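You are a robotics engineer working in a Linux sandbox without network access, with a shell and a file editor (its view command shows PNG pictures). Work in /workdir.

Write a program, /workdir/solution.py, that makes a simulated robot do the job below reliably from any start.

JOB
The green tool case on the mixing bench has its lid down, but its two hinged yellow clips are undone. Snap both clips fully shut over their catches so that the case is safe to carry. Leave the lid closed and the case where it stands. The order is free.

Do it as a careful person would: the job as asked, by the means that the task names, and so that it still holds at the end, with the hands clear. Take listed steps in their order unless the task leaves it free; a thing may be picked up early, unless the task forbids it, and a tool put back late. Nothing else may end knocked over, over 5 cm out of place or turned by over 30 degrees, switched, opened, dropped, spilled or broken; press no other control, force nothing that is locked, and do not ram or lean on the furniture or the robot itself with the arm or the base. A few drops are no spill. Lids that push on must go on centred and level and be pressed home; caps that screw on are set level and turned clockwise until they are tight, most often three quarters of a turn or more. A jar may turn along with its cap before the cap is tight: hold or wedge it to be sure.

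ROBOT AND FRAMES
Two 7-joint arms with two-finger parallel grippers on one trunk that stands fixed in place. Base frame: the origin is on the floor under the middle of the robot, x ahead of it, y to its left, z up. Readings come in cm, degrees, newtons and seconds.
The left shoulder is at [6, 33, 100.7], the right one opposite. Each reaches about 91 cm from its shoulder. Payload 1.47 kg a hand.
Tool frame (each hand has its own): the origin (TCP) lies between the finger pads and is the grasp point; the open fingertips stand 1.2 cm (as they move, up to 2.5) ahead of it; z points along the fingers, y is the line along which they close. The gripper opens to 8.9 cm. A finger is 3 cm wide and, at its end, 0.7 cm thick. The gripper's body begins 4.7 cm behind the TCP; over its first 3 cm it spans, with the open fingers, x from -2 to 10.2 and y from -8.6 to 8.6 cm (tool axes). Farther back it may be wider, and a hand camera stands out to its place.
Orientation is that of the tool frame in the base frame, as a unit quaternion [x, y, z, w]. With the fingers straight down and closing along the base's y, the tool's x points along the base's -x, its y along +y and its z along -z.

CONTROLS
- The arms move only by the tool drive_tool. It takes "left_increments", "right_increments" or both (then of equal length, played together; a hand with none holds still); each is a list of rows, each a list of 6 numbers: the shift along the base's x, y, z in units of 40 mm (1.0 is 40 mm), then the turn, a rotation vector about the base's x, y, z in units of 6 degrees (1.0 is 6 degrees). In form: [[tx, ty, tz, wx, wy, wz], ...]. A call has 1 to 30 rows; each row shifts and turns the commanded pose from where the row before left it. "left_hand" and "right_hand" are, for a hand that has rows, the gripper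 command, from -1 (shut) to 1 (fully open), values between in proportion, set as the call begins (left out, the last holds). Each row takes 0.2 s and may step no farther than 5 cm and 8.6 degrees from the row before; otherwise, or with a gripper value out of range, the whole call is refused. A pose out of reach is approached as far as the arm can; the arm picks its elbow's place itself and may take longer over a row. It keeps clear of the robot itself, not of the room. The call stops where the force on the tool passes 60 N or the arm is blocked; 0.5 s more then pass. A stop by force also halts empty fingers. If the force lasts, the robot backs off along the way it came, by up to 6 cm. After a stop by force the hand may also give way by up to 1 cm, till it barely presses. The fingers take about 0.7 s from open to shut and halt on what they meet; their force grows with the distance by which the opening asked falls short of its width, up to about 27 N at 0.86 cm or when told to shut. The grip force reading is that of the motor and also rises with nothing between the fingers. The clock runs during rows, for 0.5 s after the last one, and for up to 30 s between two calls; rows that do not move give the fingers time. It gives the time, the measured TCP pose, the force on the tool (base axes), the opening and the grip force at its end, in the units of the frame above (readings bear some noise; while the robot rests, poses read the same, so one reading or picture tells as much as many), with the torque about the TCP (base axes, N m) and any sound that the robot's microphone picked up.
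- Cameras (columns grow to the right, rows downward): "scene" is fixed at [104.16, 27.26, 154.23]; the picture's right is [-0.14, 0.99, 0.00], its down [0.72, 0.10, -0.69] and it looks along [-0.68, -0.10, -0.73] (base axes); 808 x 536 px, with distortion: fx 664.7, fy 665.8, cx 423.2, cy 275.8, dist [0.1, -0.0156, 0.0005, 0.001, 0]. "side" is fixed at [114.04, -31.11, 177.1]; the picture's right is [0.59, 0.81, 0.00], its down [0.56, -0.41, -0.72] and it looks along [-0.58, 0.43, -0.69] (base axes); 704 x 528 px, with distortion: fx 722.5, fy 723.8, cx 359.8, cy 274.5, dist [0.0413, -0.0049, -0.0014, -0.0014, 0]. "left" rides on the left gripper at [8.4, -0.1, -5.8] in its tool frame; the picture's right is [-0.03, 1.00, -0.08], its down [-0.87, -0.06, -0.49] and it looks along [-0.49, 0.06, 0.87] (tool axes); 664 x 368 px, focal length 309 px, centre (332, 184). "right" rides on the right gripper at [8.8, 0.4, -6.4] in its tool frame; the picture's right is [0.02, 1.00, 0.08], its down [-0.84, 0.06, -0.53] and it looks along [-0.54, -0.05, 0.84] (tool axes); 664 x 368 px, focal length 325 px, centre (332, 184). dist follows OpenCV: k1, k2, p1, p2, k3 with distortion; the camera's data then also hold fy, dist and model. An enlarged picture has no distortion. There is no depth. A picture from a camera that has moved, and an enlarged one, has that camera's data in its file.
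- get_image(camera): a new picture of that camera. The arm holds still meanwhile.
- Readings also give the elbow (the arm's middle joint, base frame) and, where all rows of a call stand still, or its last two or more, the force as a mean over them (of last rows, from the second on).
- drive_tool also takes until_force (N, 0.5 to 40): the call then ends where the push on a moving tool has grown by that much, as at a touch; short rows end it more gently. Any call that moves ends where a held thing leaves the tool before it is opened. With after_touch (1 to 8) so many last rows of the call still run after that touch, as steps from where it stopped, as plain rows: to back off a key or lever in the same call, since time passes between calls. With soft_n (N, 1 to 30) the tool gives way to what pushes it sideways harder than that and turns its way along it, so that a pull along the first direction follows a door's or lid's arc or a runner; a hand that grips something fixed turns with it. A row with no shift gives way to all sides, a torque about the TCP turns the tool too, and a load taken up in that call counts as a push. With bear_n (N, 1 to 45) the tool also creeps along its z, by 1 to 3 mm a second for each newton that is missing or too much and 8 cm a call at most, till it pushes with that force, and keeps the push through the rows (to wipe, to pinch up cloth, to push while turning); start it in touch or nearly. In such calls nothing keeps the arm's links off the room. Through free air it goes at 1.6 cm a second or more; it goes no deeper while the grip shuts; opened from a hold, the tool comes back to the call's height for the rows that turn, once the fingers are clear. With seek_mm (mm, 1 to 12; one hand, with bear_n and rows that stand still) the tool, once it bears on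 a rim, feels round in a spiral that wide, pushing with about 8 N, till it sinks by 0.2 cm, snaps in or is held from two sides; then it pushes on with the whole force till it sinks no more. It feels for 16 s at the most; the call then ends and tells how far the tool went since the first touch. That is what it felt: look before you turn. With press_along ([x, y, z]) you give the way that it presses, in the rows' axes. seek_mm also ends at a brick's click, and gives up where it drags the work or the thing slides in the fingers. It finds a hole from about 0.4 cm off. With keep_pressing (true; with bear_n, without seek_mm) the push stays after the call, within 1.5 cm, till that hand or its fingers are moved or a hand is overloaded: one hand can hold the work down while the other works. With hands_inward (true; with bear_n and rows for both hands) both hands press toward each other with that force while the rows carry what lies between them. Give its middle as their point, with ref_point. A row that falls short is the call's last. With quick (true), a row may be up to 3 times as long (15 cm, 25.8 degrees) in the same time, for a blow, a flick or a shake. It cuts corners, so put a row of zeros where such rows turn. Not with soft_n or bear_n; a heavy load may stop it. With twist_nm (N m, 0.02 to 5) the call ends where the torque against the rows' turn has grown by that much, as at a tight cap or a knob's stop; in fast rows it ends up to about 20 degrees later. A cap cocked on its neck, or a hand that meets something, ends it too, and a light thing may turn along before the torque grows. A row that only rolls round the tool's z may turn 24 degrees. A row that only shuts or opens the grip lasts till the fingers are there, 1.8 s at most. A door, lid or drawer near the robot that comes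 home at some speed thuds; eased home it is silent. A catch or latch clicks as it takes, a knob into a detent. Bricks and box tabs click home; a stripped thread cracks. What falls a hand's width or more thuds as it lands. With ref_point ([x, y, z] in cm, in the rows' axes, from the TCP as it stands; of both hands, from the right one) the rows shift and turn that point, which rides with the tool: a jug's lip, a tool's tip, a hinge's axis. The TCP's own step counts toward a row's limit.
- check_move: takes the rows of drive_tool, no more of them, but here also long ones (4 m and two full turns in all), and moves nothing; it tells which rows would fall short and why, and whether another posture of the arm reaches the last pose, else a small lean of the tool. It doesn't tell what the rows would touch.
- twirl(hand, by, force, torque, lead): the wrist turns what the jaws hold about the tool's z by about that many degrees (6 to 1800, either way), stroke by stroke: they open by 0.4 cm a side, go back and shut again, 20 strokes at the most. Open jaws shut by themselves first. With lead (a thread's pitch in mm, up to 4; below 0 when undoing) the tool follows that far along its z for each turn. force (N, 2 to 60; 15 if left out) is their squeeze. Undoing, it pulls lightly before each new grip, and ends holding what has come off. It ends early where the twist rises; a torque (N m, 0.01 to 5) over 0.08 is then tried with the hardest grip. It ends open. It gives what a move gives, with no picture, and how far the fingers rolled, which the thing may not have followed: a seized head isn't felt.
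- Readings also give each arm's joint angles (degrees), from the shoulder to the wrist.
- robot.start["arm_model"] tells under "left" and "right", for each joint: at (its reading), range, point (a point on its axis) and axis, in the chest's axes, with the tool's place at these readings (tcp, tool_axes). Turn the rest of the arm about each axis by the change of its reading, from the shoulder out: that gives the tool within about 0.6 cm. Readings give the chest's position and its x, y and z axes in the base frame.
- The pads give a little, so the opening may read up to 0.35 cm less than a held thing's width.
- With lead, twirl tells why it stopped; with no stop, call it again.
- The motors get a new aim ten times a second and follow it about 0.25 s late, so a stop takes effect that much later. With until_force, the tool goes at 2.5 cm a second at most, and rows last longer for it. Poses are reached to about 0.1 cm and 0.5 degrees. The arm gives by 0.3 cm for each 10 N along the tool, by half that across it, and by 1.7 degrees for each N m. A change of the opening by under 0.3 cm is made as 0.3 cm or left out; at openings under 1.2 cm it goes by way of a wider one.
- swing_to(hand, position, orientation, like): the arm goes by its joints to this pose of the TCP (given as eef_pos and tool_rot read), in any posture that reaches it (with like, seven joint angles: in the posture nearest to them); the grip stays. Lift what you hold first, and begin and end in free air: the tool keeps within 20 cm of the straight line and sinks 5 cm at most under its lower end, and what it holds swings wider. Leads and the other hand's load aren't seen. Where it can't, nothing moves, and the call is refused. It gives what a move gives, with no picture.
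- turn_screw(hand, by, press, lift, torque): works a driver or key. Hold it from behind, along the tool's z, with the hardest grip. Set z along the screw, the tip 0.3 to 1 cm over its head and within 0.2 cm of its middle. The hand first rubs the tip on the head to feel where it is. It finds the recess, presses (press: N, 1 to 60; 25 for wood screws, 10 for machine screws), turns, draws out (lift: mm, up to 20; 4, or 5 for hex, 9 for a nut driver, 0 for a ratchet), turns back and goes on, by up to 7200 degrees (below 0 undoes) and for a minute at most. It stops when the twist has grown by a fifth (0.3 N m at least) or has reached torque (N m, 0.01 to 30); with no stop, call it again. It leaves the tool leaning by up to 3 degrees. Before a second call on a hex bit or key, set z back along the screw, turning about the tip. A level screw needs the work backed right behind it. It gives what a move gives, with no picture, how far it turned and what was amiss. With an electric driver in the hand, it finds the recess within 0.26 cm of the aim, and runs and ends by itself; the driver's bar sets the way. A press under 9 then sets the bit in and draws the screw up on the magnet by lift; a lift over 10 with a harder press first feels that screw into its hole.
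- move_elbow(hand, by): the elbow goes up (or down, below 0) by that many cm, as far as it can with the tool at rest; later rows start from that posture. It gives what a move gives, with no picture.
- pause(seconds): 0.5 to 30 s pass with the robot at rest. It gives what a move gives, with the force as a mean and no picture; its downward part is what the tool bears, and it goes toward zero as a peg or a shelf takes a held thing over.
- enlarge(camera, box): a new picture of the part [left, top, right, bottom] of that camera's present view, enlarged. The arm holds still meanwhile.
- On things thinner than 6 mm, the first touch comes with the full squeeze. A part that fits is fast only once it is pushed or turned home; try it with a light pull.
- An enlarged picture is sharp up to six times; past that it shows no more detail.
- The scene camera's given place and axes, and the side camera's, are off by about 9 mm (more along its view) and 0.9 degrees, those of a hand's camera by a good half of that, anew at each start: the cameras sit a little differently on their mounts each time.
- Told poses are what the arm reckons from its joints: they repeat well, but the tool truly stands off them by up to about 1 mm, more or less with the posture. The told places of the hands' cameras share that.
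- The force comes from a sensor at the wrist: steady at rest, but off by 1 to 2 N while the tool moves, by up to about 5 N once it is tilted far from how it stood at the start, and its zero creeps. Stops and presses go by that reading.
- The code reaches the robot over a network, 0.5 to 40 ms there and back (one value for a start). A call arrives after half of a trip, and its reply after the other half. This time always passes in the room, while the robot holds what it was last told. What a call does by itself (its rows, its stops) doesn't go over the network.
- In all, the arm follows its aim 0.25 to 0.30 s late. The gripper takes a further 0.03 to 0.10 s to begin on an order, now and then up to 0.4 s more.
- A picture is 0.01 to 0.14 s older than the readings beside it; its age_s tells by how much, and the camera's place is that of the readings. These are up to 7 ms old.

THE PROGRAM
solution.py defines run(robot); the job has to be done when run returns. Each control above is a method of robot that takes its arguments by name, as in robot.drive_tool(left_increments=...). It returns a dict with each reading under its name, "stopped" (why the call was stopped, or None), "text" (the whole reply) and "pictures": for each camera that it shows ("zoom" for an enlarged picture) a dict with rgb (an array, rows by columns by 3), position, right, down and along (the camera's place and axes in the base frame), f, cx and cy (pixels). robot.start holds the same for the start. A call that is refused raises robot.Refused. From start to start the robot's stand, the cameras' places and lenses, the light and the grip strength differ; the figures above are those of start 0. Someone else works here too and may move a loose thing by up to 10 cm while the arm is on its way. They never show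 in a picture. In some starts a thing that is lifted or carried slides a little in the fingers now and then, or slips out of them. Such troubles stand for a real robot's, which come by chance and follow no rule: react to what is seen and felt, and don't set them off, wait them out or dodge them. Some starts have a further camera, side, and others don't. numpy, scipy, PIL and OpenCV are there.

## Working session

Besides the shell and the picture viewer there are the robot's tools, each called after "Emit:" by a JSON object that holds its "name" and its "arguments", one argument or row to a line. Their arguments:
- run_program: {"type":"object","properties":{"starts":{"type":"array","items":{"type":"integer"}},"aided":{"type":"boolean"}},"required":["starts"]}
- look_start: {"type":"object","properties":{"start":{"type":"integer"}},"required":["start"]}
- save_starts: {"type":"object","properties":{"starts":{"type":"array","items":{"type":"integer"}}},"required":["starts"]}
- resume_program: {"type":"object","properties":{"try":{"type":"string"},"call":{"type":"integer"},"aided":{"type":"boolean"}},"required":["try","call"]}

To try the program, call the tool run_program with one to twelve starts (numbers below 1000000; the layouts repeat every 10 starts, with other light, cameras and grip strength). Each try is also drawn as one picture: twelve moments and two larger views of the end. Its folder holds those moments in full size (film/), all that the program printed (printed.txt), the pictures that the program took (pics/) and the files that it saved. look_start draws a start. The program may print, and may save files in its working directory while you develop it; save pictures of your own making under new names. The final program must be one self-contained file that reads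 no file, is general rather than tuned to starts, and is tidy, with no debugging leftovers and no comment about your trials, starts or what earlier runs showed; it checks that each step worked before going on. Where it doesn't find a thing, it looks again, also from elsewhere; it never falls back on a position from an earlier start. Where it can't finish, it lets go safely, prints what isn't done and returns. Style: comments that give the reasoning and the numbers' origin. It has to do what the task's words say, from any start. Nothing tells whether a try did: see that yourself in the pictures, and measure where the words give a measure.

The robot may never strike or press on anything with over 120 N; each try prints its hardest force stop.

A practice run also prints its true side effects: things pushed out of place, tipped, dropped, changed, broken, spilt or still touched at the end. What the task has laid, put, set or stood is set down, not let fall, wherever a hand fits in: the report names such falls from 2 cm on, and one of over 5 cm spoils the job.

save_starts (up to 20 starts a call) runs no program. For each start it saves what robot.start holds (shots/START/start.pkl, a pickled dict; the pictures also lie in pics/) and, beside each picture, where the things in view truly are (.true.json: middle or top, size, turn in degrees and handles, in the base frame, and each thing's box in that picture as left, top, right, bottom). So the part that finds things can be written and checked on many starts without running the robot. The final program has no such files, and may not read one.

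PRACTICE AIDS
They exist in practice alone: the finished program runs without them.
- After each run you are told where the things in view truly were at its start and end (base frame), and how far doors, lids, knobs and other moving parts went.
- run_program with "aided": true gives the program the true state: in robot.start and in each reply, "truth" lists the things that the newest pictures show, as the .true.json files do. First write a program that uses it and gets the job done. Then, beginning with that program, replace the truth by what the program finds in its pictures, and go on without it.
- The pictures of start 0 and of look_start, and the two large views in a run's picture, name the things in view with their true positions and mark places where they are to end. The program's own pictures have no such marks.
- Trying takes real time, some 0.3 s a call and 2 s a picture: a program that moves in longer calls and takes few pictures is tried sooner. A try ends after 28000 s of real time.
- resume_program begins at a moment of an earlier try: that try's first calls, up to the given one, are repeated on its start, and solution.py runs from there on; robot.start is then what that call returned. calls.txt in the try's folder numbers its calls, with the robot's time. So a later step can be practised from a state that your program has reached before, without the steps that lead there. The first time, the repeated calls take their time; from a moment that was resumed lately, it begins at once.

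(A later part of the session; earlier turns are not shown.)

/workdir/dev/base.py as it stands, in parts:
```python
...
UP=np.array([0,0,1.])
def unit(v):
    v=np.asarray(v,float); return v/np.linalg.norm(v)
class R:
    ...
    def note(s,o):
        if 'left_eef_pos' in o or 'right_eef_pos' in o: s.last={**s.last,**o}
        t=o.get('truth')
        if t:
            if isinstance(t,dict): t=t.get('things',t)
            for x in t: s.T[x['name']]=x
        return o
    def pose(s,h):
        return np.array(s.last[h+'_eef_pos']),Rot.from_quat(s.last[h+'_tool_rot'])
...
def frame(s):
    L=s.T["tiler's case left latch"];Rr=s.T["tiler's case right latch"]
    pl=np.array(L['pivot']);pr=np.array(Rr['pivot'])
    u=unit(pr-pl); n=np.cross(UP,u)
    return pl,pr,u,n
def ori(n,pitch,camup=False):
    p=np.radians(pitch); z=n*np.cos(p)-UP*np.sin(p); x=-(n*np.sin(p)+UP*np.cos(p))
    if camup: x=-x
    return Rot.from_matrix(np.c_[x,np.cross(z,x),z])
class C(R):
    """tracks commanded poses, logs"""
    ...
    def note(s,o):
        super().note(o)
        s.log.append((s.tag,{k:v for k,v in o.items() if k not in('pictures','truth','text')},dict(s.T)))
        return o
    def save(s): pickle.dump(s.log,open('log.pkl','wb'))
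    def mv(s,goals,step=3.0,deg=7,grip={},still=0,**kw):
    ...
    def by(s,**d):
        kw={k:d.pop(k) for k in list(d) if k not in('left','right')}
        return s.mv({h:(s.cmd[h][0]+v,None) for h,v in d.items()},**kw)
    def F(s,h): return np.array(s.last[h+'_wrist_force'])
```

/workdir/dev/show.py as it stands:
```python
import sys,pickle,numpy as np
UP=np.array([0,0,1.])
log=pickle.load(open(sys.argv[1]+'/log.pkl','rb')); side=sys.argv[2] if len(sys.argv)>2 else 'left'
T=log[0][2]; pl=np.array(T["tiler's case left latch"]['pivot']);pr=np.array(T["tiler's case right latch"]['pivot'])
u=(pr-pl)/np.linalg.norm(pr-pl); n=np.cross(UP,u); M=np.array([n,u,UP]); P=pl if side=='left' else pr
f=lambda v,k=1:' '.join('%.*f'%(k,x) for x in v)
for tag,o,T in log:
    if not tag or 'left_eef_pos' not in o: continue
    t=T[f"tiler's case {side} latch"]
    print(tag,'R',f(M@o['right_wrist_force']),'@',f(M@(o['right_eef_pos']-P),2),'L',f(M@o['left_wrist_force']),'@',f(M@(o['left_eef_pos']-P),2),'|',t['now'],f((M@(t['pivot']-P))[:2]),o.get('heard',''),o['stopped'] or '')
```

```bash
cd /workdir; cat dev/base.py > solution.py; cat >> solution.py <<'E'
def run(robot):
    s=C(robot)
    pl,pr,u,n=frame(s)
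    P=pl; name="tiler's case left latch"
    Rm=ori(n,58)
    corner=np.array([-1.5,0,2.5])
    def tcp(out,up): return P-n*out+UP*up-Rm.apply(corner)
    H=P+n*24.6+UP*5.5
    Rh=ori(n,62,True); tip=Rh.apply([-1.5,0,1.0])
    s.mv({'left':(s.cmd['left'][0],None)},grip={'left':-1})
    s.note(robot.swing_to(hand='left',position=list(H-n*8+UP*12-tip),orientation=list(Rh.as_quat())))
    s.cmd['left']=s.pose('left')
    s.mv({'left':(H+n*.8+UP*4-tip,Rh)})
    s.note(robot.get_image(camera='left'))
    s.mv({'left':(H+n*.8-tip,Rh)})
    s.tag='touch'
    s.by(left=-n*1.5,step=.3,until_force=2)
    s.tag=''
    s.mv({'right':(tcp(8,8),Rm)},grip={'right':-1})
    s.mv({'right':(tcp(6,-1.8),Rm)})
    for a in [(2.8,-1.8),(2.5,2.5),(.8,3.2)]:
        s.mv({'right':(tcp(*a),Rm)},step=1)
    s.tag='push'
    for i in range(25):
        o=s.by(right=n*.12,left=-n*.12-UP*.12,still=2)
        if o['stopped'] or np.linalg.norm(s.F('right'))>54 or s.T[name]['now']<1: break
    for c in ('side','scene'): robot.get_image(camera=c)
    s.tag='end'
    s.by(right=-n*(.12*i+.3),left=(n+UP)*.12*i)
    s.by(right=-n*4,left=UP*5+n*.5)
    s.save()
E
```

```text
(no output)
```

Emit:
{"name": "run_program", "arguments": {
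  "starts": [8,4],
  "aided": true
}}

```text
start 8: the program ran to its end; ended at 34 s after 26 calls; force stops 0; side effects: none; picture: runs/006_start8/film.png
truly, at the start (base frame, cm): tiler's case left latch middle [48.8, 1.1, 91.1], turned to 80.0 degrees (shut 0.0, open 80.0); tiler's case right latch middle [53.8, -18.7, 91.1], turned to 80.0 degrees (shut 0.0, open 80.0); mixing scale tare button middle [47.7, 32.6, 87.9], slid to -0.0 (shut 0.0, open 0.2); tiler's case lid middle [65.1, -5.4, 95.4], turned to -0.0 degrees (shut 0.0, open 105.0); mixing scale middle [57.5, 35.7, 86.8], turned -105.0 degrees; tiler's case middle [65.3, -5.3, 89.3], turned -76.0 degrees
truly, at the end (base frame, cm): tiler's case left latch middle [50.5, 1.6, 92.5], turned to 0.0 degrees (shut 0.0, open 80.0); tiler's case right latch middle [53.8, -18.6, 91.1], turned to 80.0 degrees (shut 0.0, open 80.0); tiler's case lid middle [65.0, -5.2, 95.4], turned to -0.0 degrees (shut 0.0, open 105.0); primer pot middle [91.6, 6.9, 91.0], turned 15.0 degrees; tiler's case middle [65.2, -5.2, 89.3], turned -76.0 degrees; paint pot middle [92.8, -9.6, 91.5], turned -41.0 degrees; plaster pot middle [92.6, 28.6, 90.5], turned -15.0 degrees; mixing scale middle [57.5, 35.7, 86.8], turned -105.0 degrees
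truly, parts that move: tiler's case left latch turns from 0 (shut) to 80 (open) degrees: 80 at the start, -0 to 80 on the way, 0 at the end; tiler's case right latch turns from 0 (shut) to 80 (open) degrees: 80 at the start, 80 to 80 on the way, 80 at the end; mixing scale tare button slides from 0 (shut) to 2 (open) mm: -0 at the start, -0 to -0 on the way, -0 at the end; tiler's case lid turns from 0 (shut) to 105 (open) degrees: -0 at the start, -0 to -0 on the way, -0 at the end

start 4: the program ran to its end; ended at 35 s after 29 calls; force stops 0; side effects: none; picture: runs/006_start4/film.png
truly, at the start (base frame, cm): tiler's case left latch middle [51.3, 4.8, 91.7], turned to 80.0 degrees (shut 0.0, open 80.0); tiler's case right latch middle [58.1, -14.5, 91.7], turned to 80.0 degrees (shut 0.0, open 80.0); mixing scale tare button middle [45.8, 32.6, 88.5], slid to -0.0 (shut 0.0, open 0.2); mixing scale middle [53.5, 39.4, 87.5], turned -81.0 degrees; tiler's case lid middle [68.0, -0.2, 96.1], turned to -0.0 degrees (shut 0.0, open 105.0); tiler's case middle [68.2, -0.1, 90.0], turned -71.0 degrees
truly, at the end (base frame, cm): tiler's case left latch middle [52.6, 5.1, 93.2], turned to 0.0 degrees (shut 0.0, open 80.0); tiler's case right latch middle [58.0, -14.7, 91.7], turned to 80.0 degrees (shut 0.0, open 80.0); primer pot middle [86.3, 17.7, 91.6], turned -51.0 degrees; tiler's case lid middle [67.8, -0.2, 96.1], turned to -0.0 degrees (shut 0.0, open 105.0); tiler's case middle [68.0, -0.1, 90.0], turned -70.0 degrees; plaster pot middle [93.5, 33.8, 91.1], turned 38.0 degrees; paint pot middle [96.9, -8.7, 92.1], turned 45.0 degrees; mixing scale middle [53.5, 39.4, 87.5], turned -81.0 degrees; orange sponge middle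 [97.5, -19.9, 88.6]
truly, parts that move: tiler's case left latch turns from 0 (shut) to 80 (open) degrees: 80 at the start, -0 to 80 on the way, 0 at the end; tiler's case right latch turns from 0 (shut) to 80 (open) degrees: 80 at the start, 80 to 80 on the way, 80 at the end; mixing scale tare button slides from 0 (shut) to 2 (open) mm: -0 at the start, -0 to -0 on the way, -0 at the end; tiler's case lid turns from 0 (shut) to 105 (open) degrees: -0 at the start, -0 to -0 on the way, -0 at the end
```

```bash
cd /workdir; for s in 8 4; do d=$(ls -d runs/*_start$s | tail -1); python3 dev/show.py $d | cut -c1-150; done
```

```text
touch R -0.1 -0.0 -0.2 @ -20.85 25.68 17.74 L 1.7 -0.9 1.0 @ 25.27 -0.02 7.04 | 80.0 -0.1 -0.0  stopped in row 5 (left hand): the force on the tool ch
push R -0.5 -0.3 -0.4 @ -3.23 0.03 4.56 L 3.7 0.4 1.7 @ 25.26 -0.02 7.04 | 6.6 -0.1 -0.0  
push R -2.7 -1.0 0.2 @ -3.22 0.04 4.56 L 6.7 0.8 2.1 @ 25.26 -0.02 7.04 | 6.5 -0.1 -0.0  
push R -6.1 0.2 1.0 @ -3.20 0.03 4.57 L 9.0 2.1 2.4 @ 25.25 -0.03 7.04 | 6.2 -0.1 -0.0  
push R -9.6 1.3 2.2 @ -3.16 0.04 4.58 L 11.9 2.8 3.8 @ 25.24 -0.04 7.04 | 5.8 -0.1 -0.0  
push R -12.0 1.0 2.6 @ -3.15 0.04 4.58 L 15.1 3.8 4.2 @ 25.23 -0.04 7.05 | 5.5 -0.1 -0.0  
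push R -15.3 2.0 3.8 @ -3.13 0.04 4.58 L 17.4 5.1 4.4 @ 25.24 -0.03 7.08 | 5.2 -0.1 -0.0  
push R -17.6 2.0 4.1 @ -3.11 0.03 4.59 L 20.1 5.7 4.6 @ 25.23 -0.04 7.08 | 5.0 -0.1 -0.0  
push R -19.6 3.3 5.0 @ -3.10 0.01 4.59 L 22.6 6.2 6.2 @ 25.22 -0.04 7.08 | 4.8 -0.1 -0.0  
push R -21.4 3.3 5.2 @ -3.09 0.02 4.60 L 25.4 7.9 6.8 @ 25.21 -0.06 7.08 | 4.6 -0.1 -0.0  
push R -25.7 4.4 7.6 @ -3.07 -0.02 4.60 L 28.0 7.7 7.3 @ 25.19 -0.14 7.10 | 4.2 -0.1 -0.1  
push R -23.8 3.4 6.8 @ -2.86 -0.02 4.62 L 29.7 8.0 7.8 @ 25.15 -0.19 7.08 | -0.0 -0.1 -0.1 click 
end R -0.5 -0.2 0.0 @ -3.47 0.08 4.52 L 4.9 -1.5 2.1 @ 25.24 -0.16 7.06 | 0.0 -0.1 -0.1  
end R -0.3 -0.5 0.0 @ -7.50 0.04 4.53 L 1.1 -1.0 1.1 @ 25.60 -0.12 11.99 | 0.0 -0.1 -0.1  
touch R -0.3 -0.1 -0.1 @ -24.20 15.43 24.63 L 0.2 -0.5 -0.2 @ 25.36 -0.06 6.98 | 80.0 -0.1 -0.0  stopped in row 5 (left hand): the force on the tool c
push R -1.6 0.5 0.5 @ -3.32 -0.02 4.55 L 2.1 0.6 -0.2 @ 25.28 0.03 6.94 | 6.6 -0.1 -0.0  
push R -4.2 0.9 1.3 @ -3.30 -0.03 4.56 L 3.5 0.4 0.4 @ 25.28 0.03 6.94 | 6.4 -0.1 -0.0  
push R -6.2 0.9 1.7 @ -3.29 -0.02 4.56 L 5.8 1.6 1.6 @ 25.28 0.02 6.94 | 6.2 -0.1 -0.0  
push R -9.7 1.5 2.7 @ -3.26 -0.06 4.57 L 7.9 1.6 2.3 @ 25.26 -0.03 6.95 | 5.9 -0.1 -0.0  
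push R -11.7 1.1 3.3 @ -3.24 -0.09 4.57 L 10.9 2.5 2.9 @ 25.29 -0.14 6.95 | 5.8 -0.2 -0.2  
push R -13.8 1.4 3.8 @ -3.21 -0.11 4.58 L 12.3 2.7 3.2 @ 25.29 -0.16 6.96 | 5.6 -0.2 -0.2  
push R -16.5 1.7 4.4 @ -3.18 -0.19 4.57 L 14.4 2.1 5.0 @ 25.28 -0.23 6.97 | 5.3 -0.1 -0.3  
push R -19.3 2.2 4.8 @ -3.15 -0.21 4.58 L 16.0 1.9 5.5 @ 25.29 -0.26 6.97 | 5.1 -0.0 -0.2  
push R -21.6 2.0 4.9 @ -3.13 -0.28 4.58 L 19.0 2.5 6.4 @ 25.31 -0.36 6.98 | 4.9 -0.1 -0.3  
push R -23.4 1.7 5.2 @ -3.11 -0.32 4.59 L 21.4 2.9 6.9 @ 25.33 -0.45 6.96 | 4.7 -0.1 -0.3  
push R -25.7 1.8 5.8 @ -3.06 -0.36 4.60 L 25.1 3.1 8.4 @ 25.33 -0.49 6.97 | 4.5 -0.1 -0.3  
push R -28.5 2.0 7.3 @ -3.05 -0.37 4.60 L 25.8 2.8 9.1 @ 25.33 -0.49 6.97 | 4.3 -0.1 -0.3  
push R -30.6 1.9 7.9 @ -3.04 -0.43 4.58 L 27.4 2.7 9.4 @ 25.32 -0.59 6.99 | 4.2 -0.1 -0.4  
push R -28.6 1.6 7.5 @ -2.80 -0.46 4.62 L 30.2 3.1 10.1 @ 25.30 -0.66 6.98 | -0.0 -0.1 -0.4 click 
end R -0.1 0.3 0.0 @ -3.60 -0.06 4.50 L -0.3 -0.2 -0.2 @ 25.35 -0.01 6.96 | 0.0 -0.4 0.1  
end R 0.2 0.3 0.1 @ -7.63 -0.06 4.56 L -0.1 -0.8 -0.4 @ 25.82 -0.02 11.90 | 0.0 -0.4 0.1  
```

View /workdir/runs/006_start4/film.png

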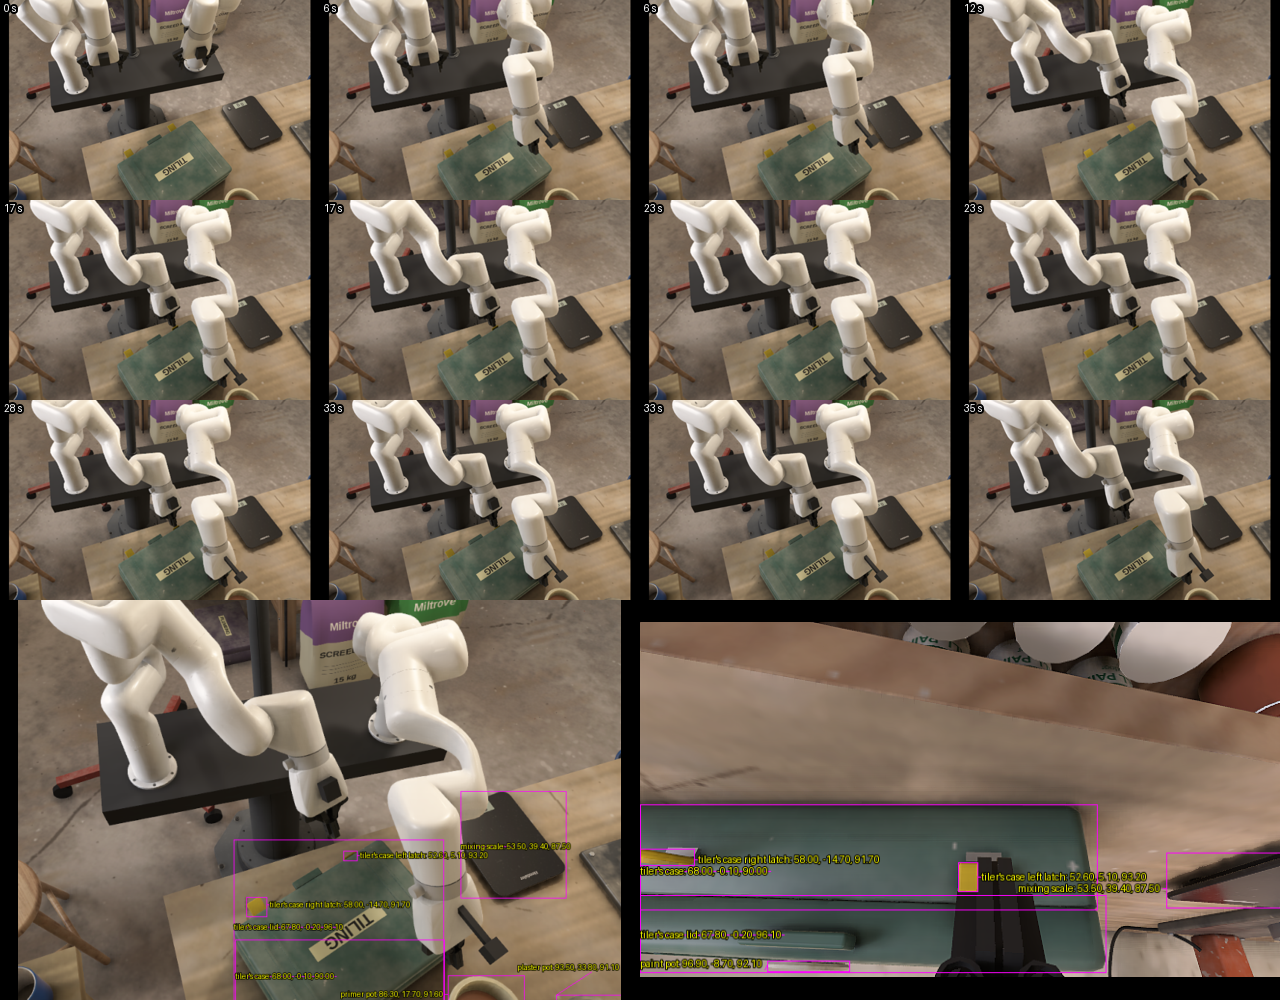

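Emit:
{"name": "run_program", "arguments": {
  "starts": [18,28,38,48,24,34,44,54],
  "aided": true
}}

```text
start 18: the program ran to its end; ended at 32 s after 27 calls; force stops 0; side effects: none; picture: runs/007_start18/film.png
truly, at the start (base frame, cm): tiler's case left latch middle [48.8, 1.1, 91.1], turned to 80.0 degrees (shut 0.0, open 80.0); tiler's case right latch middle [53.8, -18.7, 91.1], turned to 80.0 degrees (shut 0.0, open 80.0); tiler's case lid middle [65.1, -5.4, 95.4], turned to -0.0 degrees (shut 0.0, open 105.0); mixing scale tare button middle [47.7, 32.6, 87.9], slid to -0.0 (shut 0.0, open 0.2); tiler's case middle [65.3, -5.3, 89.3], turned -76.0 degrees; mixing scale middle [57.5, 35.7, 86.8], turned -105.0 degrees
truly, at the end (base frame, cm): tiler's case left latch middle [50.3, 1.5, 92.5], turned to 0.0 degrees (shut 0.0, open 80.0); tiler's case right latch middle [53.9, -18.6, 91.1], turned to 80.0 degrees (shut 0.0, open 80.0); tiler's case lid middle [64.9, -5.1, 95.4], turned to -0.0 degrees (shut 0.0, open 105.0); primer pot middle [91.6, 6.9, 91.0], turned 15.0 degrees; tiler's case middle [65.1, -5.1, 89.3], turned -75.0 degrees; paint pot middle [92.8, -9.6, 91.5], turned -41.0 degrees; plaster pot middle [92.6, 28.6, 90.5], turned -15.0 degrees; mixing scale tare button middle [47.7, 32.6, 87.9], slid to -0.0 (shut 0.0, open 0.2); mixing scale middle [57.5, 35.7, 86.8], turned -105.0 degrees; orange sponge middle [92.4, -25.9, 88.0]
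truly, parts that move: tiler's case left latch turns from 0 (shut) to 80 (open) degrees: 80 at the start, -0 to 80 on the way, 0 at the end; tiler's case right latch turns from 0 (shut) to 80 (open) degrees: 80 at the start, 80 to 80 on the way, 80 at the end; tiler's case lid turns from 0 (shut) to 105 (open) degrees: -0 at the start, -0 to -0 on the way, -0 at the end; mixing scale tare button slides from 0 (shut) to 2 (open) mm: -0 at the start, -0 to -0 on the way, -0 at the end

start 28: the program ran to its end; ended at 31 s after 26 calls; force stops 0; side effects: none; picture: runs/007_start28/film.png
truly, at the start (base frame, cm): tiler's case left latch middle [48.8, 1.1, 91.1], turned to 80.0 degrees (shut 0.0, open 80.0); tiler's case right latch middle [53.8, -18.7, 91.1], turned to 80.0 degrees (shut 0.0, open 80.0); tiler's case lid middle [65.1, -5.4, 95.4], turned to -0.0 degrees (shut 0.0, open 105.0); mixing scale tare button middle [47.7, 32.6, 87.9], slid to -0.0 (shut 0.0, open 0.2); tiler's case middle [65.3, -5.3, 89.3], turned -76.0 degrees
truly, at the end (base frame, cm): tiler's case left latch middle [50.3, 1.6, 92.5], turned to 0.0 degrees (shut 0.0, open 80.0); tiler's case right latch middle [53.8, -18.6, 91.1], turned to 80.0 degrees (shut 0.0, open 80.0); tiler's case lid middle [64.9, -5.1, 95.4], turned to -0.0 degrees (shut 0.0, open 105.0); primer pot middle [91.6, 6.9, 91.0], turned 15.0 degrees; tiler's case middle [65.1, -5.1, 89.3], turned -75.0 degrees; paint pot middle [92.8, -9.6, 91.5], turned -41.0 degrees; plaster pot middle [92.6, 28.6, 90.5], turned -15.0 degrees; mixing scale tare button middle [47.7, 32.6, 87.9], slid to -0.0 (shut 0.0, open 0.2); mixing scale middle [57.5, 35.7, 86.8], turned -105.0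 degrees
truly, parts that move: tiler's case left latch turns from 0 (shut) to 80 (open) degrees: 80 at the start, -0 to 80 on the way, 0 at the end; tiler's case right latch turns from 0 (shut) to 80 (open) degrees: 80 at the start, 80 to 80 on the way, 80 at the end; tiler's case lid turns from 0 (shut) to 105 (open) degrees: -0 at the start, -0 to -0 on the way, -0 at the end; mixing scale tare button slides from 0 (shut) to 2 (open) mm: -0 at the start, -0 to -0 on the way, -0 at the end

start 38: the program ran to its end; ended at 25 s after 20 calls; force stops 0; side effects: none; picture: runs/007_start38/film.png
truly, at the start (base frame, cm): tiler's case left latch middle [48.8, 1.1, 91.1], turned to 80.0 degrees (shut 0.0, open 80.0); tiler's case right latch middle [53.8, -18.7, 91.1], turned to 80.0 degrees (shut 0.0, open 80.0); tiler's case lid middle [65.1, -5.4, 95.4], turned to -0.0 degrees (shut 0.0, open 105.0); mixing scale tare button middle [47.7, 32.6, 87.9], slid to -0.0 (shut 0.0, open 0.2); tiler's case middle [65.3, -5.3, 89.3], turned -76.0 degrees; mixing scale middle [57.5, 35.7, 86.8], turned -105.0 degrees
truly, at the end (base frame, cm): tiler's case left latch middle [50.5, 1.5, 92.5], turned to 0.0 degrees (shut 0.0, open 80.0); tiler's case right latch middle [53.8, -18.7, 91.1], turned to 80.0 degrees (shut 0.0, open 80.0); tiler's case lid middle [65.0, -5.4, 95.4], turned to -0.0 degrees (shut 0.0, open 105.0); primer pot middle [91.6, 6.9, 91.0], turned 15.0 degrees; tiler's case middle [65.2, -5.3, 89.3], turned -76.0 degrees; paint pot middle [92.8, -9.6, 91.5], turned -41.0 degrees; plaster pot middle [92.6, 28.6, 90.5], turned -15.0 degrees; mixing scale middle [57.5, 35.7, 86.8], turned -105.0 degrees
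truly, parts that move: tiler's case left latch turns from 0 (shut) to 80 (open) degrees: 80 at the start, -0 to 80 on the way, 0 at the end; tiler's case right latch turns from 0 (shut) to 80 (open) degrees: 80 at the start, 80 to 80 on the way, 80 at the end; tiler's case lid turns from 0 (shut) to 105 (open) degrees: -0 at the start, -0 to -0 on the way, -0 at the end; mixing scale tare button slides from 0 (shut) to 2 (open) mm: -0 at the start, -0 to -0 on the way, -0 at the end

start 48: the program ran to its end; ended at 29 s after 21 calls; force stops 0; side effects: none; picture: runs/007_start48/film.png
truly, at the start (base frame, cm): tiler's case left latch middle [48.8, 1.1, 91.1], turned to 80.0 degrees (shut 0.0, open 80.0); tiler's case right latch middle [53.8, -18.7, 91.1], turned to 80.0 degrees (shut 0.0, open 80.0); mixing scale tare button middle [47.7, 32.6, 87.9], slid to -0.0 (shut 0.0, open 0.2); tiler's case lid middle [65.1, -5.4, 95.4], turned to -0.0 degrees (shut 0.0, open 105.0); mixing scale middle [57.5, 35.7, 86.8], turned -105.0 degrees; tiler's case middle [65.3, -5.3, 89.3], turned -76.0 degrees
truly, at the end (base frame, cm): tiler's case left latch middle [50.4, 1.5, 92.5], turned to 0.0 degrees (shut 0.0, open 80.0); tiler's case right latch middle [53.8, -18.7, 91.1], turned to 80.0 degrees (shut 0.0, open 80.0); tiler's case lid middle [65.0, -5.3, 95.4], turned to -0.0 degrees (shut 0.0, open 105.0); primer pot middle [91.6, 6.9, 91.0], turned 15.0 degrees; tiler's case middle [65.2, -5.3, 89.3], turned -76.0 degrees; paint pot middle [92.8, -9.6, 91.5], turned -41.0 degrees; plaster pot middle [92.6, 28.6, 90.5], turned -15.0 degrees; mixing scale tare button middle [47.7, 32.6, 87.9], slid to -0.0 (shut 0.0, open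 0.2); mixing scale middle [57.5, 35.7, 86.8], turned -105.0 degrees; orange sponge middle [92.4, -25.9, 88.0]
truly, parts that move: tiler's case left latch turns from 0 (shut) to 80 (open) degrees: 80 at the start, -0 to 80 on the way, 0 at the end; tiler's case right latch turns from 0 (shut) to 80 (open) degrees: 80 at the start, 80 to 80 on the way, 80 at the end; mixing scale tare button slides from 0 (shut) to 2 (open) mm: -0 at the start, -0 to -0 on the way, -0 at the end; tiler's case lid turns from 0 (shut) to 105 (open) degrees: -0 at the start, -0 to -0 on the way, -0 at the end

start 24: the program ran to its end; ended at 27 s after 20 calls; force stops 0; side effects: none; picture: runs/007_start24/film.png
truly, at the start (base frame, cm): tiler's case left latch middle [51.3, 4.8, 91.7], turned to 80.0 degrees (shut 0.0, open 80.0); tiler's case right latch middle [58.1, -14.5, 91.7], turned to 80.0 degrees (shut 0.0, open 80.0); tiler's case lid middle [68.0, -0.2, 96.1], turned to -0.0 degrees (shut 0.0, open 105.0); mixing scale tare button middle [45.8, 32.6, 88.5], slid to -0.0 (shut 0.0, open 0.2); tiler's case middle [68.2, -0.1, 90.0], turned -71.0 degrees; mixing scale middle [53.5, 39.4, 87.5], turned -81.0 degrees
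truly, at the end (base frame, cm): tiler's case left latch middle [52.7, 5.2, 93.2], turned to 0.0 degrees (shut 0.0, open 80.0); tiler's case right latch middle [58.0, -14.6, 91.7], turned to 80.0 degrees (shut 0.0, open 80.0); primer pot middle [86.3, 17.7, 91.6], turned -51.0 degrees; tiler's case lid middle [67.8, -0.2, 96.1], turned to -0.0 degrees (shut 0.0, open 105.0); tiler's case middle [68.0, -0.1, 90.0], turned -70.0 degrees; plaster pot middle [93.5, 33.8, 91.1], turned 38.0 degrees; mixing scale tare button middle [45.8, 32.6, 88.5], slid to -0.0 (shut 0.0, open 0.2); paint pot middle [96.9, -8.7, 92.1], turned 45.0 degrees; mixing scale middle [53.5, 39.4, 87.5], turned -81.0 degrees
truly, parts that move: tiler's case left latch turns from 0 (shut) to 80 (open) degrees: 80 at the start, -0 to 80 on the way, 0 at the end; tiler's case right latch turns from 0 (shut) to 80 (open) degrees: 80 at the start, 80 to 80 on the way, 80 at the end; tiler's case lid turns from 0 (shut) to 105 (open) degrees: -0 at the start, -0 to -0 on the way, -0 at the end; mixing scale tare button slides from 0 (shut) to 2 (open) mm: -0 at the start, -0 to -0 on the way, -0 at the end

start 34: the program ran to its end; ended at 27 s after 21 calls; force stops 0; side effects: none; picture: runs/007_start34/film.png
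truly, at the start (base frame, cm): tiler's case left latch middle [51.3, 4.8, 91.7], turned to 80.0 degrees (shut 0.0, open 80.0); tiler's case right latch middle [58.1, -14.5, 91.7], turned to 80.0 degrees (shut 0.0, open 80.0); mixing scale tare button middle [45.8, 32.6, 88.5], slid to -0.0 (shut 0.0, open 0.2); tiler's case lid middle [68.0, -0.2, 96.1], turned to -0.0 degrees (shut 0.0, open 105.0); tiler's case middle [68.2, -0.1, 90.0], turned -71.0 degrees; mixing scale middle [53.5, 39.4, 87.5], turned -81.0 degrees
truly, at the end (base frame, cm): tiler's case left latch middle [52.7, 5.0, 93.2], turned to 0.0 degrees (shut 0.0, open 80.0); tiler's case right latch middle [58.0, -14.7, 91.7], turned to 80.0 degrees (shut 0.0, open 80.0); primer pot middle [86.3, 17.7, 91.6], turned -51.0 degrees; tiler's case lid middle [67.8, -0.3, 96.1], turned to -0.0 degrees (shut 0.0, open 105.0); tiler's case middle [68.0, -0.2, 90.0], turned -70.0 degrees; plaster pot middle [93.5, 33.8, 91.1], turned 38.0 degrees; mixing scale tare button middle [45.8, 32.6, 88.5], slid to -0.0 (shut 0.0, open 0.2); paint pot middle [96.9, -8.7, 92.1], turned 45.0 degrees; mixing scale middle [53.5, 39.4, 87.5], turned -81.0 degrees
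truly, parts that move: tiler's case left latch turns from 0 (shut) to 80 (open) degrees: 80 at the start, -0 to 80 on the way, 0 at the end; tiler's case right latch turns from 0 (shut) to 80 (open) degrees: 80 at the start, 80 to 80 on the way, 80 at the end; mixing scale tare button slides from 0 (shut) to 2 (open) mm: -0 at the start, -0 to -0 on the way, -0 at the end; tiler's case lid turns from 0 (shut) to 105 (open) degrees: -0 at the start, -0 to -0 on the way, -0 at the end

start 44: the program ran to its end; ended at 25 s after 20 calls; force stops 0; side effects: none; picture: runs/007_start44/film.png
truly, at the start (base frame, cm): tiler's case left latch middle [51.3, 4.8, 91.7], turned to 80.0 degrees (shut 0.0, open 80.0); tiler's case right latch middle [58.1, -14.5, 91.7], turned to 80.0 degrees (shut 0.0, open 80.0); tiler's case lid middle [68.0, -0.2, 96.1], turned to -0.0 degrees (shut 0.0, open 105.0); mixing scale tare button middle [45.8, 32.6, 88.5], slid to -0.0 (shut 0.0, open 0.2); tiler's case middle [68.2, -0.1, 90.0], turned -71.0 degrees
truly, at the end (base frame, cm): tiler's case left latch middle [52.8, 5.3, 93.2], turned to 0.0 degrees (shut 0.0, open 80.0); tiler's case right latch middle [58.0, -14.5, 91.7], turned to 80.0 degrees (shut 0.0, open 80.0); primer pot middle [86.3, 17.7, 91.6], turned -51.0 degrees; tiler's case lid middle [67.9, -0.2, 96.1], turned to -0.0 degrees (shut 0.0, open 105.0); tiler's case middle [68.1, -0.1, 90.0], turned -70.0 degrees; plaster pot middle [93.5, 33.8, 91.1], turned 38.0 degrees; mixing scale tare button middle [45.8, 32.6, 88.5], slid to -0.0 (shut 0.0, open 0.2); paint pot middle [96.9, -8.7, 92.1], turned 45.0 degrees; mixing scale middle [53.5, 39.4, 87.5], turned -81.0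 degrees
truly, parts that move: tiler's case left latch turns from 0 (shut) to 80 (open) degrees: 80 at the start, 0 to 80 on the way, 0 at the end; tiler's case right latch turns from 0 (shut) to 80 (open) degrees: 80 at the start, 80 to 80 on the way, 80 at the end; tiler's case lid turns from 0 (shut) to 105 (open) degrees: -0 at the start, -0 to -0 on the way, -0 at the end; mixing scale tare button slides from 0 (shut) to 2 (open) mm: -0 at the start, -0 to -0 on the way, -0 at the end

start 54: the program ran to its end; ended at 28 s after 22 calls; force stops 0; side effects: none; picture: runs/007_start54/film.png
truly, at the start (base frame, cm): tiler's case left latch middle [51.3, 4.8, 91.7], turned to 80.0 degrees (shut 0.0, open 80.0); tiler's case right latch middle [58.1, -14.5, 91.7], turned to 80.0 degrees (shut 0.0, open 80.0); mixing scale tare button middle [45.8, 32.6, 88.5], slid to -0.0 (shut 0.0, open 0.2); tiler's case lid middle [68.0, -0.2, 96.1], turned to -0.0 degrees (shut 0.0, open 105.0); mixing scale middle [53.5, 39.4, 87.5], turned -81.0 degrees; tiler's case middle [68.2, -0.1, 90.0], turned -71.0 degrees
truly, at the end (base frame, cm): tiler's case left latch middle [52.9, 5.3, 93.2], turned to 0.0 degrees (shut 0.0, open 80.0); tiler's case right latch middle [58.0, -14.5, 91.7], turned to 80.0 degrees (shut 0.0, open 80.0); primer pot middle [86.3, 17.7, 91.6], turned -51.0 degrees; tiler's case lid middle [68.0, -0.2, 96.1], turned to -0.0 degrees (shut 0.0, open 105.0); tiler's case middle [68.2, -0.1, 90.0], turned -70.0 degrees; plaster pot middle [93.5, 33.8, 91.1], turned 38.0 degrees; mixing scale tare button middle [45.8, 32.6, 88.5], slid to -0.0 (shut 0.0, open 0.2); paint pot middle [96.9, -8.7, 92.1], turned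 45.0 degrees; mixing scale middle [53.5, 39.4, 87.5], turned -81.0 degrees
truly, parts that move: tiler's case left latch turns from 0 (shut) to 80 (open) degrees: 80 at the start, -0 to 80 on the way, 0 at the end; tiler's case right latch turns from 0 (shut) to 80 (open) degrees: 80 at the start, 80 to 80 on the way, 80 at the end; mixing scale tare button slides from 0 (shut) to 2 (open) mm: -0 at the start, -0 to -0 on the way, -0 at the end; tiler's case lid turns from 0 (shut) to 105 (open) degrees: -0 at the start, -0 to -0 on the way, -0 at the end
```

```bash
cd /workdir; for d in runs/007_*; do echo $d; python3 dev/show.py $d | grep push | tail -2 | cut -c1-150; done
```

```text
runs/007_start18
push R -24.7 1.2 4.8 @ -2.88 -0.22 4.60 L 26.0 3.6 7.5 @ 25.24 -0.47 7.09 | 1.1 -0.0 -0.2  
push R -25.5 1.0 4.7 @ -2.83 -0.21 4.58 L 27.2 4.1 8.2 @ 25.23 -0.49 7.10 | -0.0 -0.0 -0.2 click 
runs/007_start24
push R -6.3 0.4 1.4 @ -3.11 -0.02 4.56 L 7.7 0.4 3.5 @ 25.23 -0.08 7.01 | 2.4 -0.2 -0.1  
push R -6.7 0.5 1.8 @ -3.00 -0.01 4.59 L 8.6 1.3 4.3 @ 25.18 -0.13 7.00 | -0.0 -0.2 -0.1 click 
runs/007_start28
push R -21.9 3.1 5.7 @ -2.97 -0.07 4.58 L 25.7 4.4 6.8 @ 25.22 -0.36 6.98 | 1.0 -0.2 -0.1  
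push R -23.8 3.7 7.1 @ -2.92 -0.09 4.58 L 27.4 4.8 7.1 @ 25.19 -0.41 7.01 | -0.0 -0.1 -0.2 click 
runs/007_start34
push R -9.2 -0.4 0.9 @ -3.08 0.04 4.57 L 9.9 1.3 3.7 @ 25.08 -0.17 7.02 | 1.6 -0.2 0.0  
push R -9.6 -0.3 0.9 @ -3.06 0.01 4.58 L 10.7 1.4 4.7 @ 25.01 -0.23 7.04 | -0.0 -0.3 -0.0 click 
runs/007_start38
push R -4.9 -1.3 0.8 @ -2.97 0.06 4.50 L 8.6 2.2 3.6 @ 25.26 -0.06 7.12 | 2.3 -0.1 -0.0  
push R -6.4 -1.0 1.4 @ -2.91 0.04 4.50 L 10.2 2.0 4.8 @ 25.20 -0.11 7.11 | -0.0 -0.1 -0.0 click 
runs/007_start44
push R -7.0 0.5 2.6 @ -3.09 0.03 4.62 L 7.7 2.8 1.4 @ 25.27 -0.08 7.00 | 2.8 -0.1 -0.0  
push R -6.8 0.5 2.7 @ -3.00 0.02 4.64 L 9.9 3.4 1.9 @ 25.24 -0.12 7.00 | 0.4 -0.1 -0.0 click 
runs/007_start48
push R -6.0 0.2 1.3 @ -2.98 0.01 4.63 L 12.1 3.0 3.6 @ 25.20 -0.02 7.10 | 2.0 -0.1 -0.0  
push R -7.5 0.7 2.9 @ -2.91 0.03 4.64 L 13.8 3.4 4.2 @ 25.16 -0.05 7.11 | -0.0 -0.1 -0.0 click 
runs/007_start54
push R -7.3 1.5 2.3 @ -2.91 0.00 4.52 L 15.9 3.8 5.0 @ 25.20 -0.08 7.11 | 1.3 -0.1 -0.0  
push R -9.4 2.0 2.8 @ -2.84 0.01 4.54 L 17.6 3.7 6.6 @ 25.18 -0.09 7.12 | -0.0 -0.1 -0.0 click 
```

```bash
cd /workdir; python3 - <<'E'
import pickle
for tag,o,T in pickle.load(open('runs/005_start4/log.pkl','rb')):
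    if tag in('b15','b45','pull'): print(tag,o['clock'],{k:v for k,v in o.items() if 'press' in k or 'went' in k},o['stopped'], [k for k in o if not k.startswith(('left','right','chest'))])
E
sed -i "s/dict(s.T)))/dict(s.T,cmd={h:(c[0],c[1].as_quat()) for h,c in getattr(s,'cmd',{}).items()})))/" dev/base.py
cat >> dev/base.py <<'E'
def tipz(w): return np.sqrt(5.5**2-(w/2-.9)**2)-3.0
def straddle(n,m,slope,c=(2.2,3.5,2.0)):
    """m: toward the middle. returns R,w,a,b (tool frame corners)"""
    C=c[0]*n+c[1]*m+c[2]*UP
    al,be=np.cos(np.radians(slope)),np.sin(np.radians(slope))
    z=unit(al*n-be*UP+m*(c[2]*be-c[0]*al)/c[1])
    y=unit(C); x=np.cross(y,z); x*=np.sign(x@n); w=np.linalg.norm(C); xb=1.5
    if x[2]>0:
        w=np.sqrt(w*w-9); t=np.arctan2(3,w)
        x,y=x*np.cos(t)-y*np.sin(t),y*np.cos(t)+x*np.sin(t); xb=-1.5
    Q=Rot.from_matrix(np.c_[x,np.cross(z,x),z]); sg=np.sign(np.cross(z,x)@y)
    return Q,w,np.array([1.5,-sg*w/2,tipz(w)]),np.array([xb,sg*w/2,tipz(w)])
E
python3 - <<'E'
import sys; sys.path.insert(0,'/workdir/dev')
from base import *
np.set_printoptions(precision=2,suppress=True)
n=np.array([1.,0,0]); m=np.array([0,1.,0])
for e in (3,4,5,6):
  for sl in (88,80,72,65,55,45,35):
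    Q,w,a,b=straddle(n,m,sl,(2.2,e,2.0)); M=Q.as_matrix(); print(e,sl,'x',M[:,0],'y',M[:,1],'z',M[:,2],round(w,2),b)
E
```

```text
b15 18.6 {'left_still pressing with': 15} None ['stopped', 'clock']
b45 19.8 {'left_still pressing with': 45} None ['stopped', 'clock']
pull 22.8 {} stopped in row 10 (left hand): the arm was blocked; the commanded pose is now the measured one ['stopped', 'clock', 'stops so far', 'stopped in row 10 (left hand)']
3 88 x [ 0.85 -0.45 -0.26] y [-0.52 -0.71 -0.47] z [ 0.03  0.54 -0.84] 4.22 [ 1.5  -2.11  2.36]
3 80 x [ 0.84 -0.53 -0.13] y [-0.52 -0.71 -0.47] z [ 0.15  0.47 -0.87] 4.22 [ 1.5  -2.11  2.36]
3 72 x [ 0.2  -0.92 -0.33] y [-0.94 -0.08 -0.34] z [ 0.29  0.38 -0.88] 2.97 [-1.5  -1.49  2.47]
3 65 x [ 0.16 -0.96 -0.24] y [-0.9  -0.04 -0.43] z [ 0.41  0.28 -0.87] 2.97 [-1.5  -1.49  2.47]
3 55 x [ 0.08 -0.99 -0.1 ] y [-0.82 -0.01 -0.57] z [ 0.57  0.12 -0.81] 2.97 [-1.5  -1.49  2.47]
3 45 x [-0.03 -1.    0.03] y [-0.71 -0.   -0.71] z [ 0.71 -0.05 -0.71] 2.97 [-1.5  -1.49  2.47]
3 35 x [-0.16 -0.98  0.14] y [-0.58 -0.02 -0.82] z [ 0.8  -0.21 -0.56] 2.97 [-1.5  -1.49  2.47]
4 88 x [ 0.9  -0.41 -0.17] y [-0.44 -0.8  -0.4 ] z [ 0.03  0.43 -0.9 ] 4.98 [ 1.5  -2.49  2.26]
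4 80 x [ 0.88 -0.47 -0.03] y [-0.44 -0.8  -0.4 ] z [ 0.16  0.37 -0.92] 4.98 [ 1.5  -2.49  2.26]
4 72 x [ 0.41 -0.9  -0.16] y [-0.86 -0.33 -0.39] z [ 0.3   0.29 -0.91] 3.98 [-1.5  -1.99  2.39]
4 65 x [ 0.37 -0.93 -0.05] y [-0.83 -0.31 -0.46] z [ 0.41  0.22 -0.89] 3.98 [-1.5  -1.99  2.39]
4 55 x [ 0.29 -0.95  0.09] y [-0.77 -0.29 -0.57] z [ 0.57  0.09 -0.82] 3.98 [-1.5  -1.99  2.39]
4 45 x [ 0.18 -0.96  0.22] y [-0.69 -0.28 -0.67] z [ 0.71 -0.04 -0.71] 3.98 [-1.5  -1.99  2.39]
4 35 x [ 0.05 -0.94  0.33] y [-0.59 -0.3  -0.75] z [ 0.81 -0.16 -0.57] 3.98 [-1.5  -1.99  2.39]
5 88 x [ 0.93 -0.36 -0.11] y [-0.38 -0.86 -0.34] z [ 0.03  0.36 -0.93] 5.82 [ 1.5  -2.91  2.12]
5 80 x [ 0.59 -0.8  -0.15] y [-0.79 -0.52 -0.31] z [ 0.17  0.3  -0.94] 4.98 [-1.5  -2.49  2.26]
5 72 x [ 0.56 -0.83 -0.03] y [-0.78 -0.5  -0.38] z [ 0.3   0.24 -0.92] 4.98 [-1.5  -2.49  2.26]
5 65 x [ 0.51 -0.86  0.07] y [-0.75 -0.49 -0.45] z [ 0.42  0.17 -0.89] 4.98 [-1.5  -2.49  2.26]
5 55 x [ 0.43 -0.88  0.22] y [-0.7  -0.48 -0.53] z [ 0.57  0.08 -0.82] 4.98 [-1.5  -2.49  2.26]
5 45 x [ 0.32 -0.88  0.35] y [-0.63 -0.47 -0.61] z [ 0.71 -0.03 -0.71] 4.98 [-1.5  -2.49  2.26]
5 35 x [ 0.19 -0.87  0.46] y [-0.55 -0.48 -0.68] z [ 0.81 -0.13 -0.57] 4.98 [-1.5  -2.49  2.26]
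6 88 x [ 0.94 -0.32 -0.07] y [-0.33 -0.9  -0.3 ] z [ 0.03  0.31 -0.95] 6.7 [ 1.5  -3.35  1.93]
6 80 x [ 0.68 -0.73 -0.07] y [-0.71 -0.64 -0.3 ] z [ 0.17  0.26 -0.95] 5.99 [-1.5  -2.99  2.09]
6 72 x [ 0.65 -0.76  0.05] y [-0.69 -0.62 -0.36] z [ 0.3   0.2  -0.93] 5.99 [-1.5  -2.99  2.09]
6 65 x [ 0.61 -0.78  0.16] y [-0.67 -0.61 -0.41] z [ 0.42  0.15 -0.9 ] 5.99 [-1.5  -2.99  2.09]
6 55 x [ 0.52 -0.79  0.31] y [-0.63 -0.6  -0.49] z [ 0.57  0.06 -0.82] 5.99 [-1.5  -2.99  2.09]
6 45 x [ 0.41 -0.8   0.44] y [-0.57 -0.6  -0.55] z [ 0.71 -0.02 -0.71] 5.99 [-1.5  -2.99  2.09]
6 35 x [ 0.28 -0.79  0.55] y [-0.51 -0.61 -0.61] z [ 0.81 -0.11 -0.57] 5.99 [-1.5  -2.99  2.09]
```

```bash
cd /workdir; cat dev/base.py > solution.py; cat >> solution.py <<'E'
def one(s,h,side,slope,e,V):
    robot=s.r
    name=f"tiler's case {side} latch"
    pl,pr,u,n=frame(s); P=np.array(s.T[name]['pivot']); m=u if side=='left' else -u
    home=s.cmd[h]
    Rm=ori(n,58); corner=np.array([-1.5,0,2.43])
    def tcp(out,up): return P-n*out+UP*up-Rm.apply(corner)
    s.tag=''
    s.mv({h:(tcp(8,8),Rm)},grip={h:-1})
    s.mv({h:(tcp(6,-1.8),Rm)})
    for a in [(2.4,-1.8),(2.4,2.2),(.55,3.2)]:
        s.mv({h:(tcp(*a),Rm)},step=1)
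    s.mv({h:(tcp(3,10),Rm)})
    Q,w,a,b=straddle(n,m,slope,(2.2,e,2.0))
    if Q.apply([1,0,0])@n>.5:
        Q=Q*Rot.from_euler('z',180,degrees=True); a=a*[-1,-1,1]; b=b*[-1,-1,1]
    P=np.array(s.T[name]['pivot'])
    A=P-n*.9+UP*3.3
    s.mv({h:(A+UP*6-Q.apply(a),Q)},grip={h:w/8.9*2-1})
    s.mv({h:(A+UP*1-Q.apply(a),Q)})
    def rep(tag):
        o=s.last; p,q=s.pose(h); f=s.F(h); M=np.array([n,m,UP]); t=s.T[name]
        mo=np.array(o[h+'_moment'])*100-np.cross(q.apply(b),f)
        pl2,pr2,u2,n2=frame(s); P2=np.array(t['pivot']); M2=np.array([n2,u2*np.sign(m@u),UP])
        print(tag,'F',(M@f).round(0),'Mz %.0f'%mo[2],'A',(M2@(p+q.apply(a)-P2)).round(2),'B',(M2@(p+q.apply(b)-P2)).round(2),'w',o[h+'_width'],o[h+'_gripper_force'],'|',t['now'],(M@(P2-P))[:2].round(1),'%.1f'%np.degrees(np.cross(u,u2)[2]),s.log[-1][1].get('heard',''),(o['stopped'] or '')[20:60])
    s.tag='touch'; s.by(**{h:-UP*2},step=.3,until_force=3); rep('touch')
    def bear(N,d=np.zeros(3),tw=0,k=2,grip=None):
        q=s.pose(h)[1]
        kw={h+'_increments':[list(map(float,np.r_[d/4/k,UP*tw/6/k]))]*k}
        if grip is not None: kw[h+'_hand']=grip
        return s.note(robot.drive_tool(**kw,bear_n=N,press_along=list(pa),keep_pressing=True,ref_point=list(q.apply(b))))
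    rad=unit((P-[6,33 if h=='left' else -33,0])*[1,1,0]); pa=unit(-UP-rad*.2)
    for N in (20,V,V,V):
        f=s.F(h)*[1,1,0]
        bear(N,(f+n*N*.1)*.025); rep('bear')
    sg=np.sign(np.cross(-m,n)[2])
    for i in range(14):
        o=bear(V,tw=sg*2,grip=-1 if i==3 else None); rep('tw%d'%i)
        if o['stopped'] or s.T[name]['now']<.5: break
    s.cmd[h]=s.pose(h)
    s.by(**{h:UP*8},grip={h:w/8.9*2-1}); s.cmd[h]=s.pose(h); rep('up')
    s.mv({h:home})
def run(robot):
    np.set_printoptions(suppress=True)
    s=C(robot)
    one(s,'left','left',86,4,45)
    one(s,'right','right',45,5,45)
    s.save()
E
```

```text
(no output)
```

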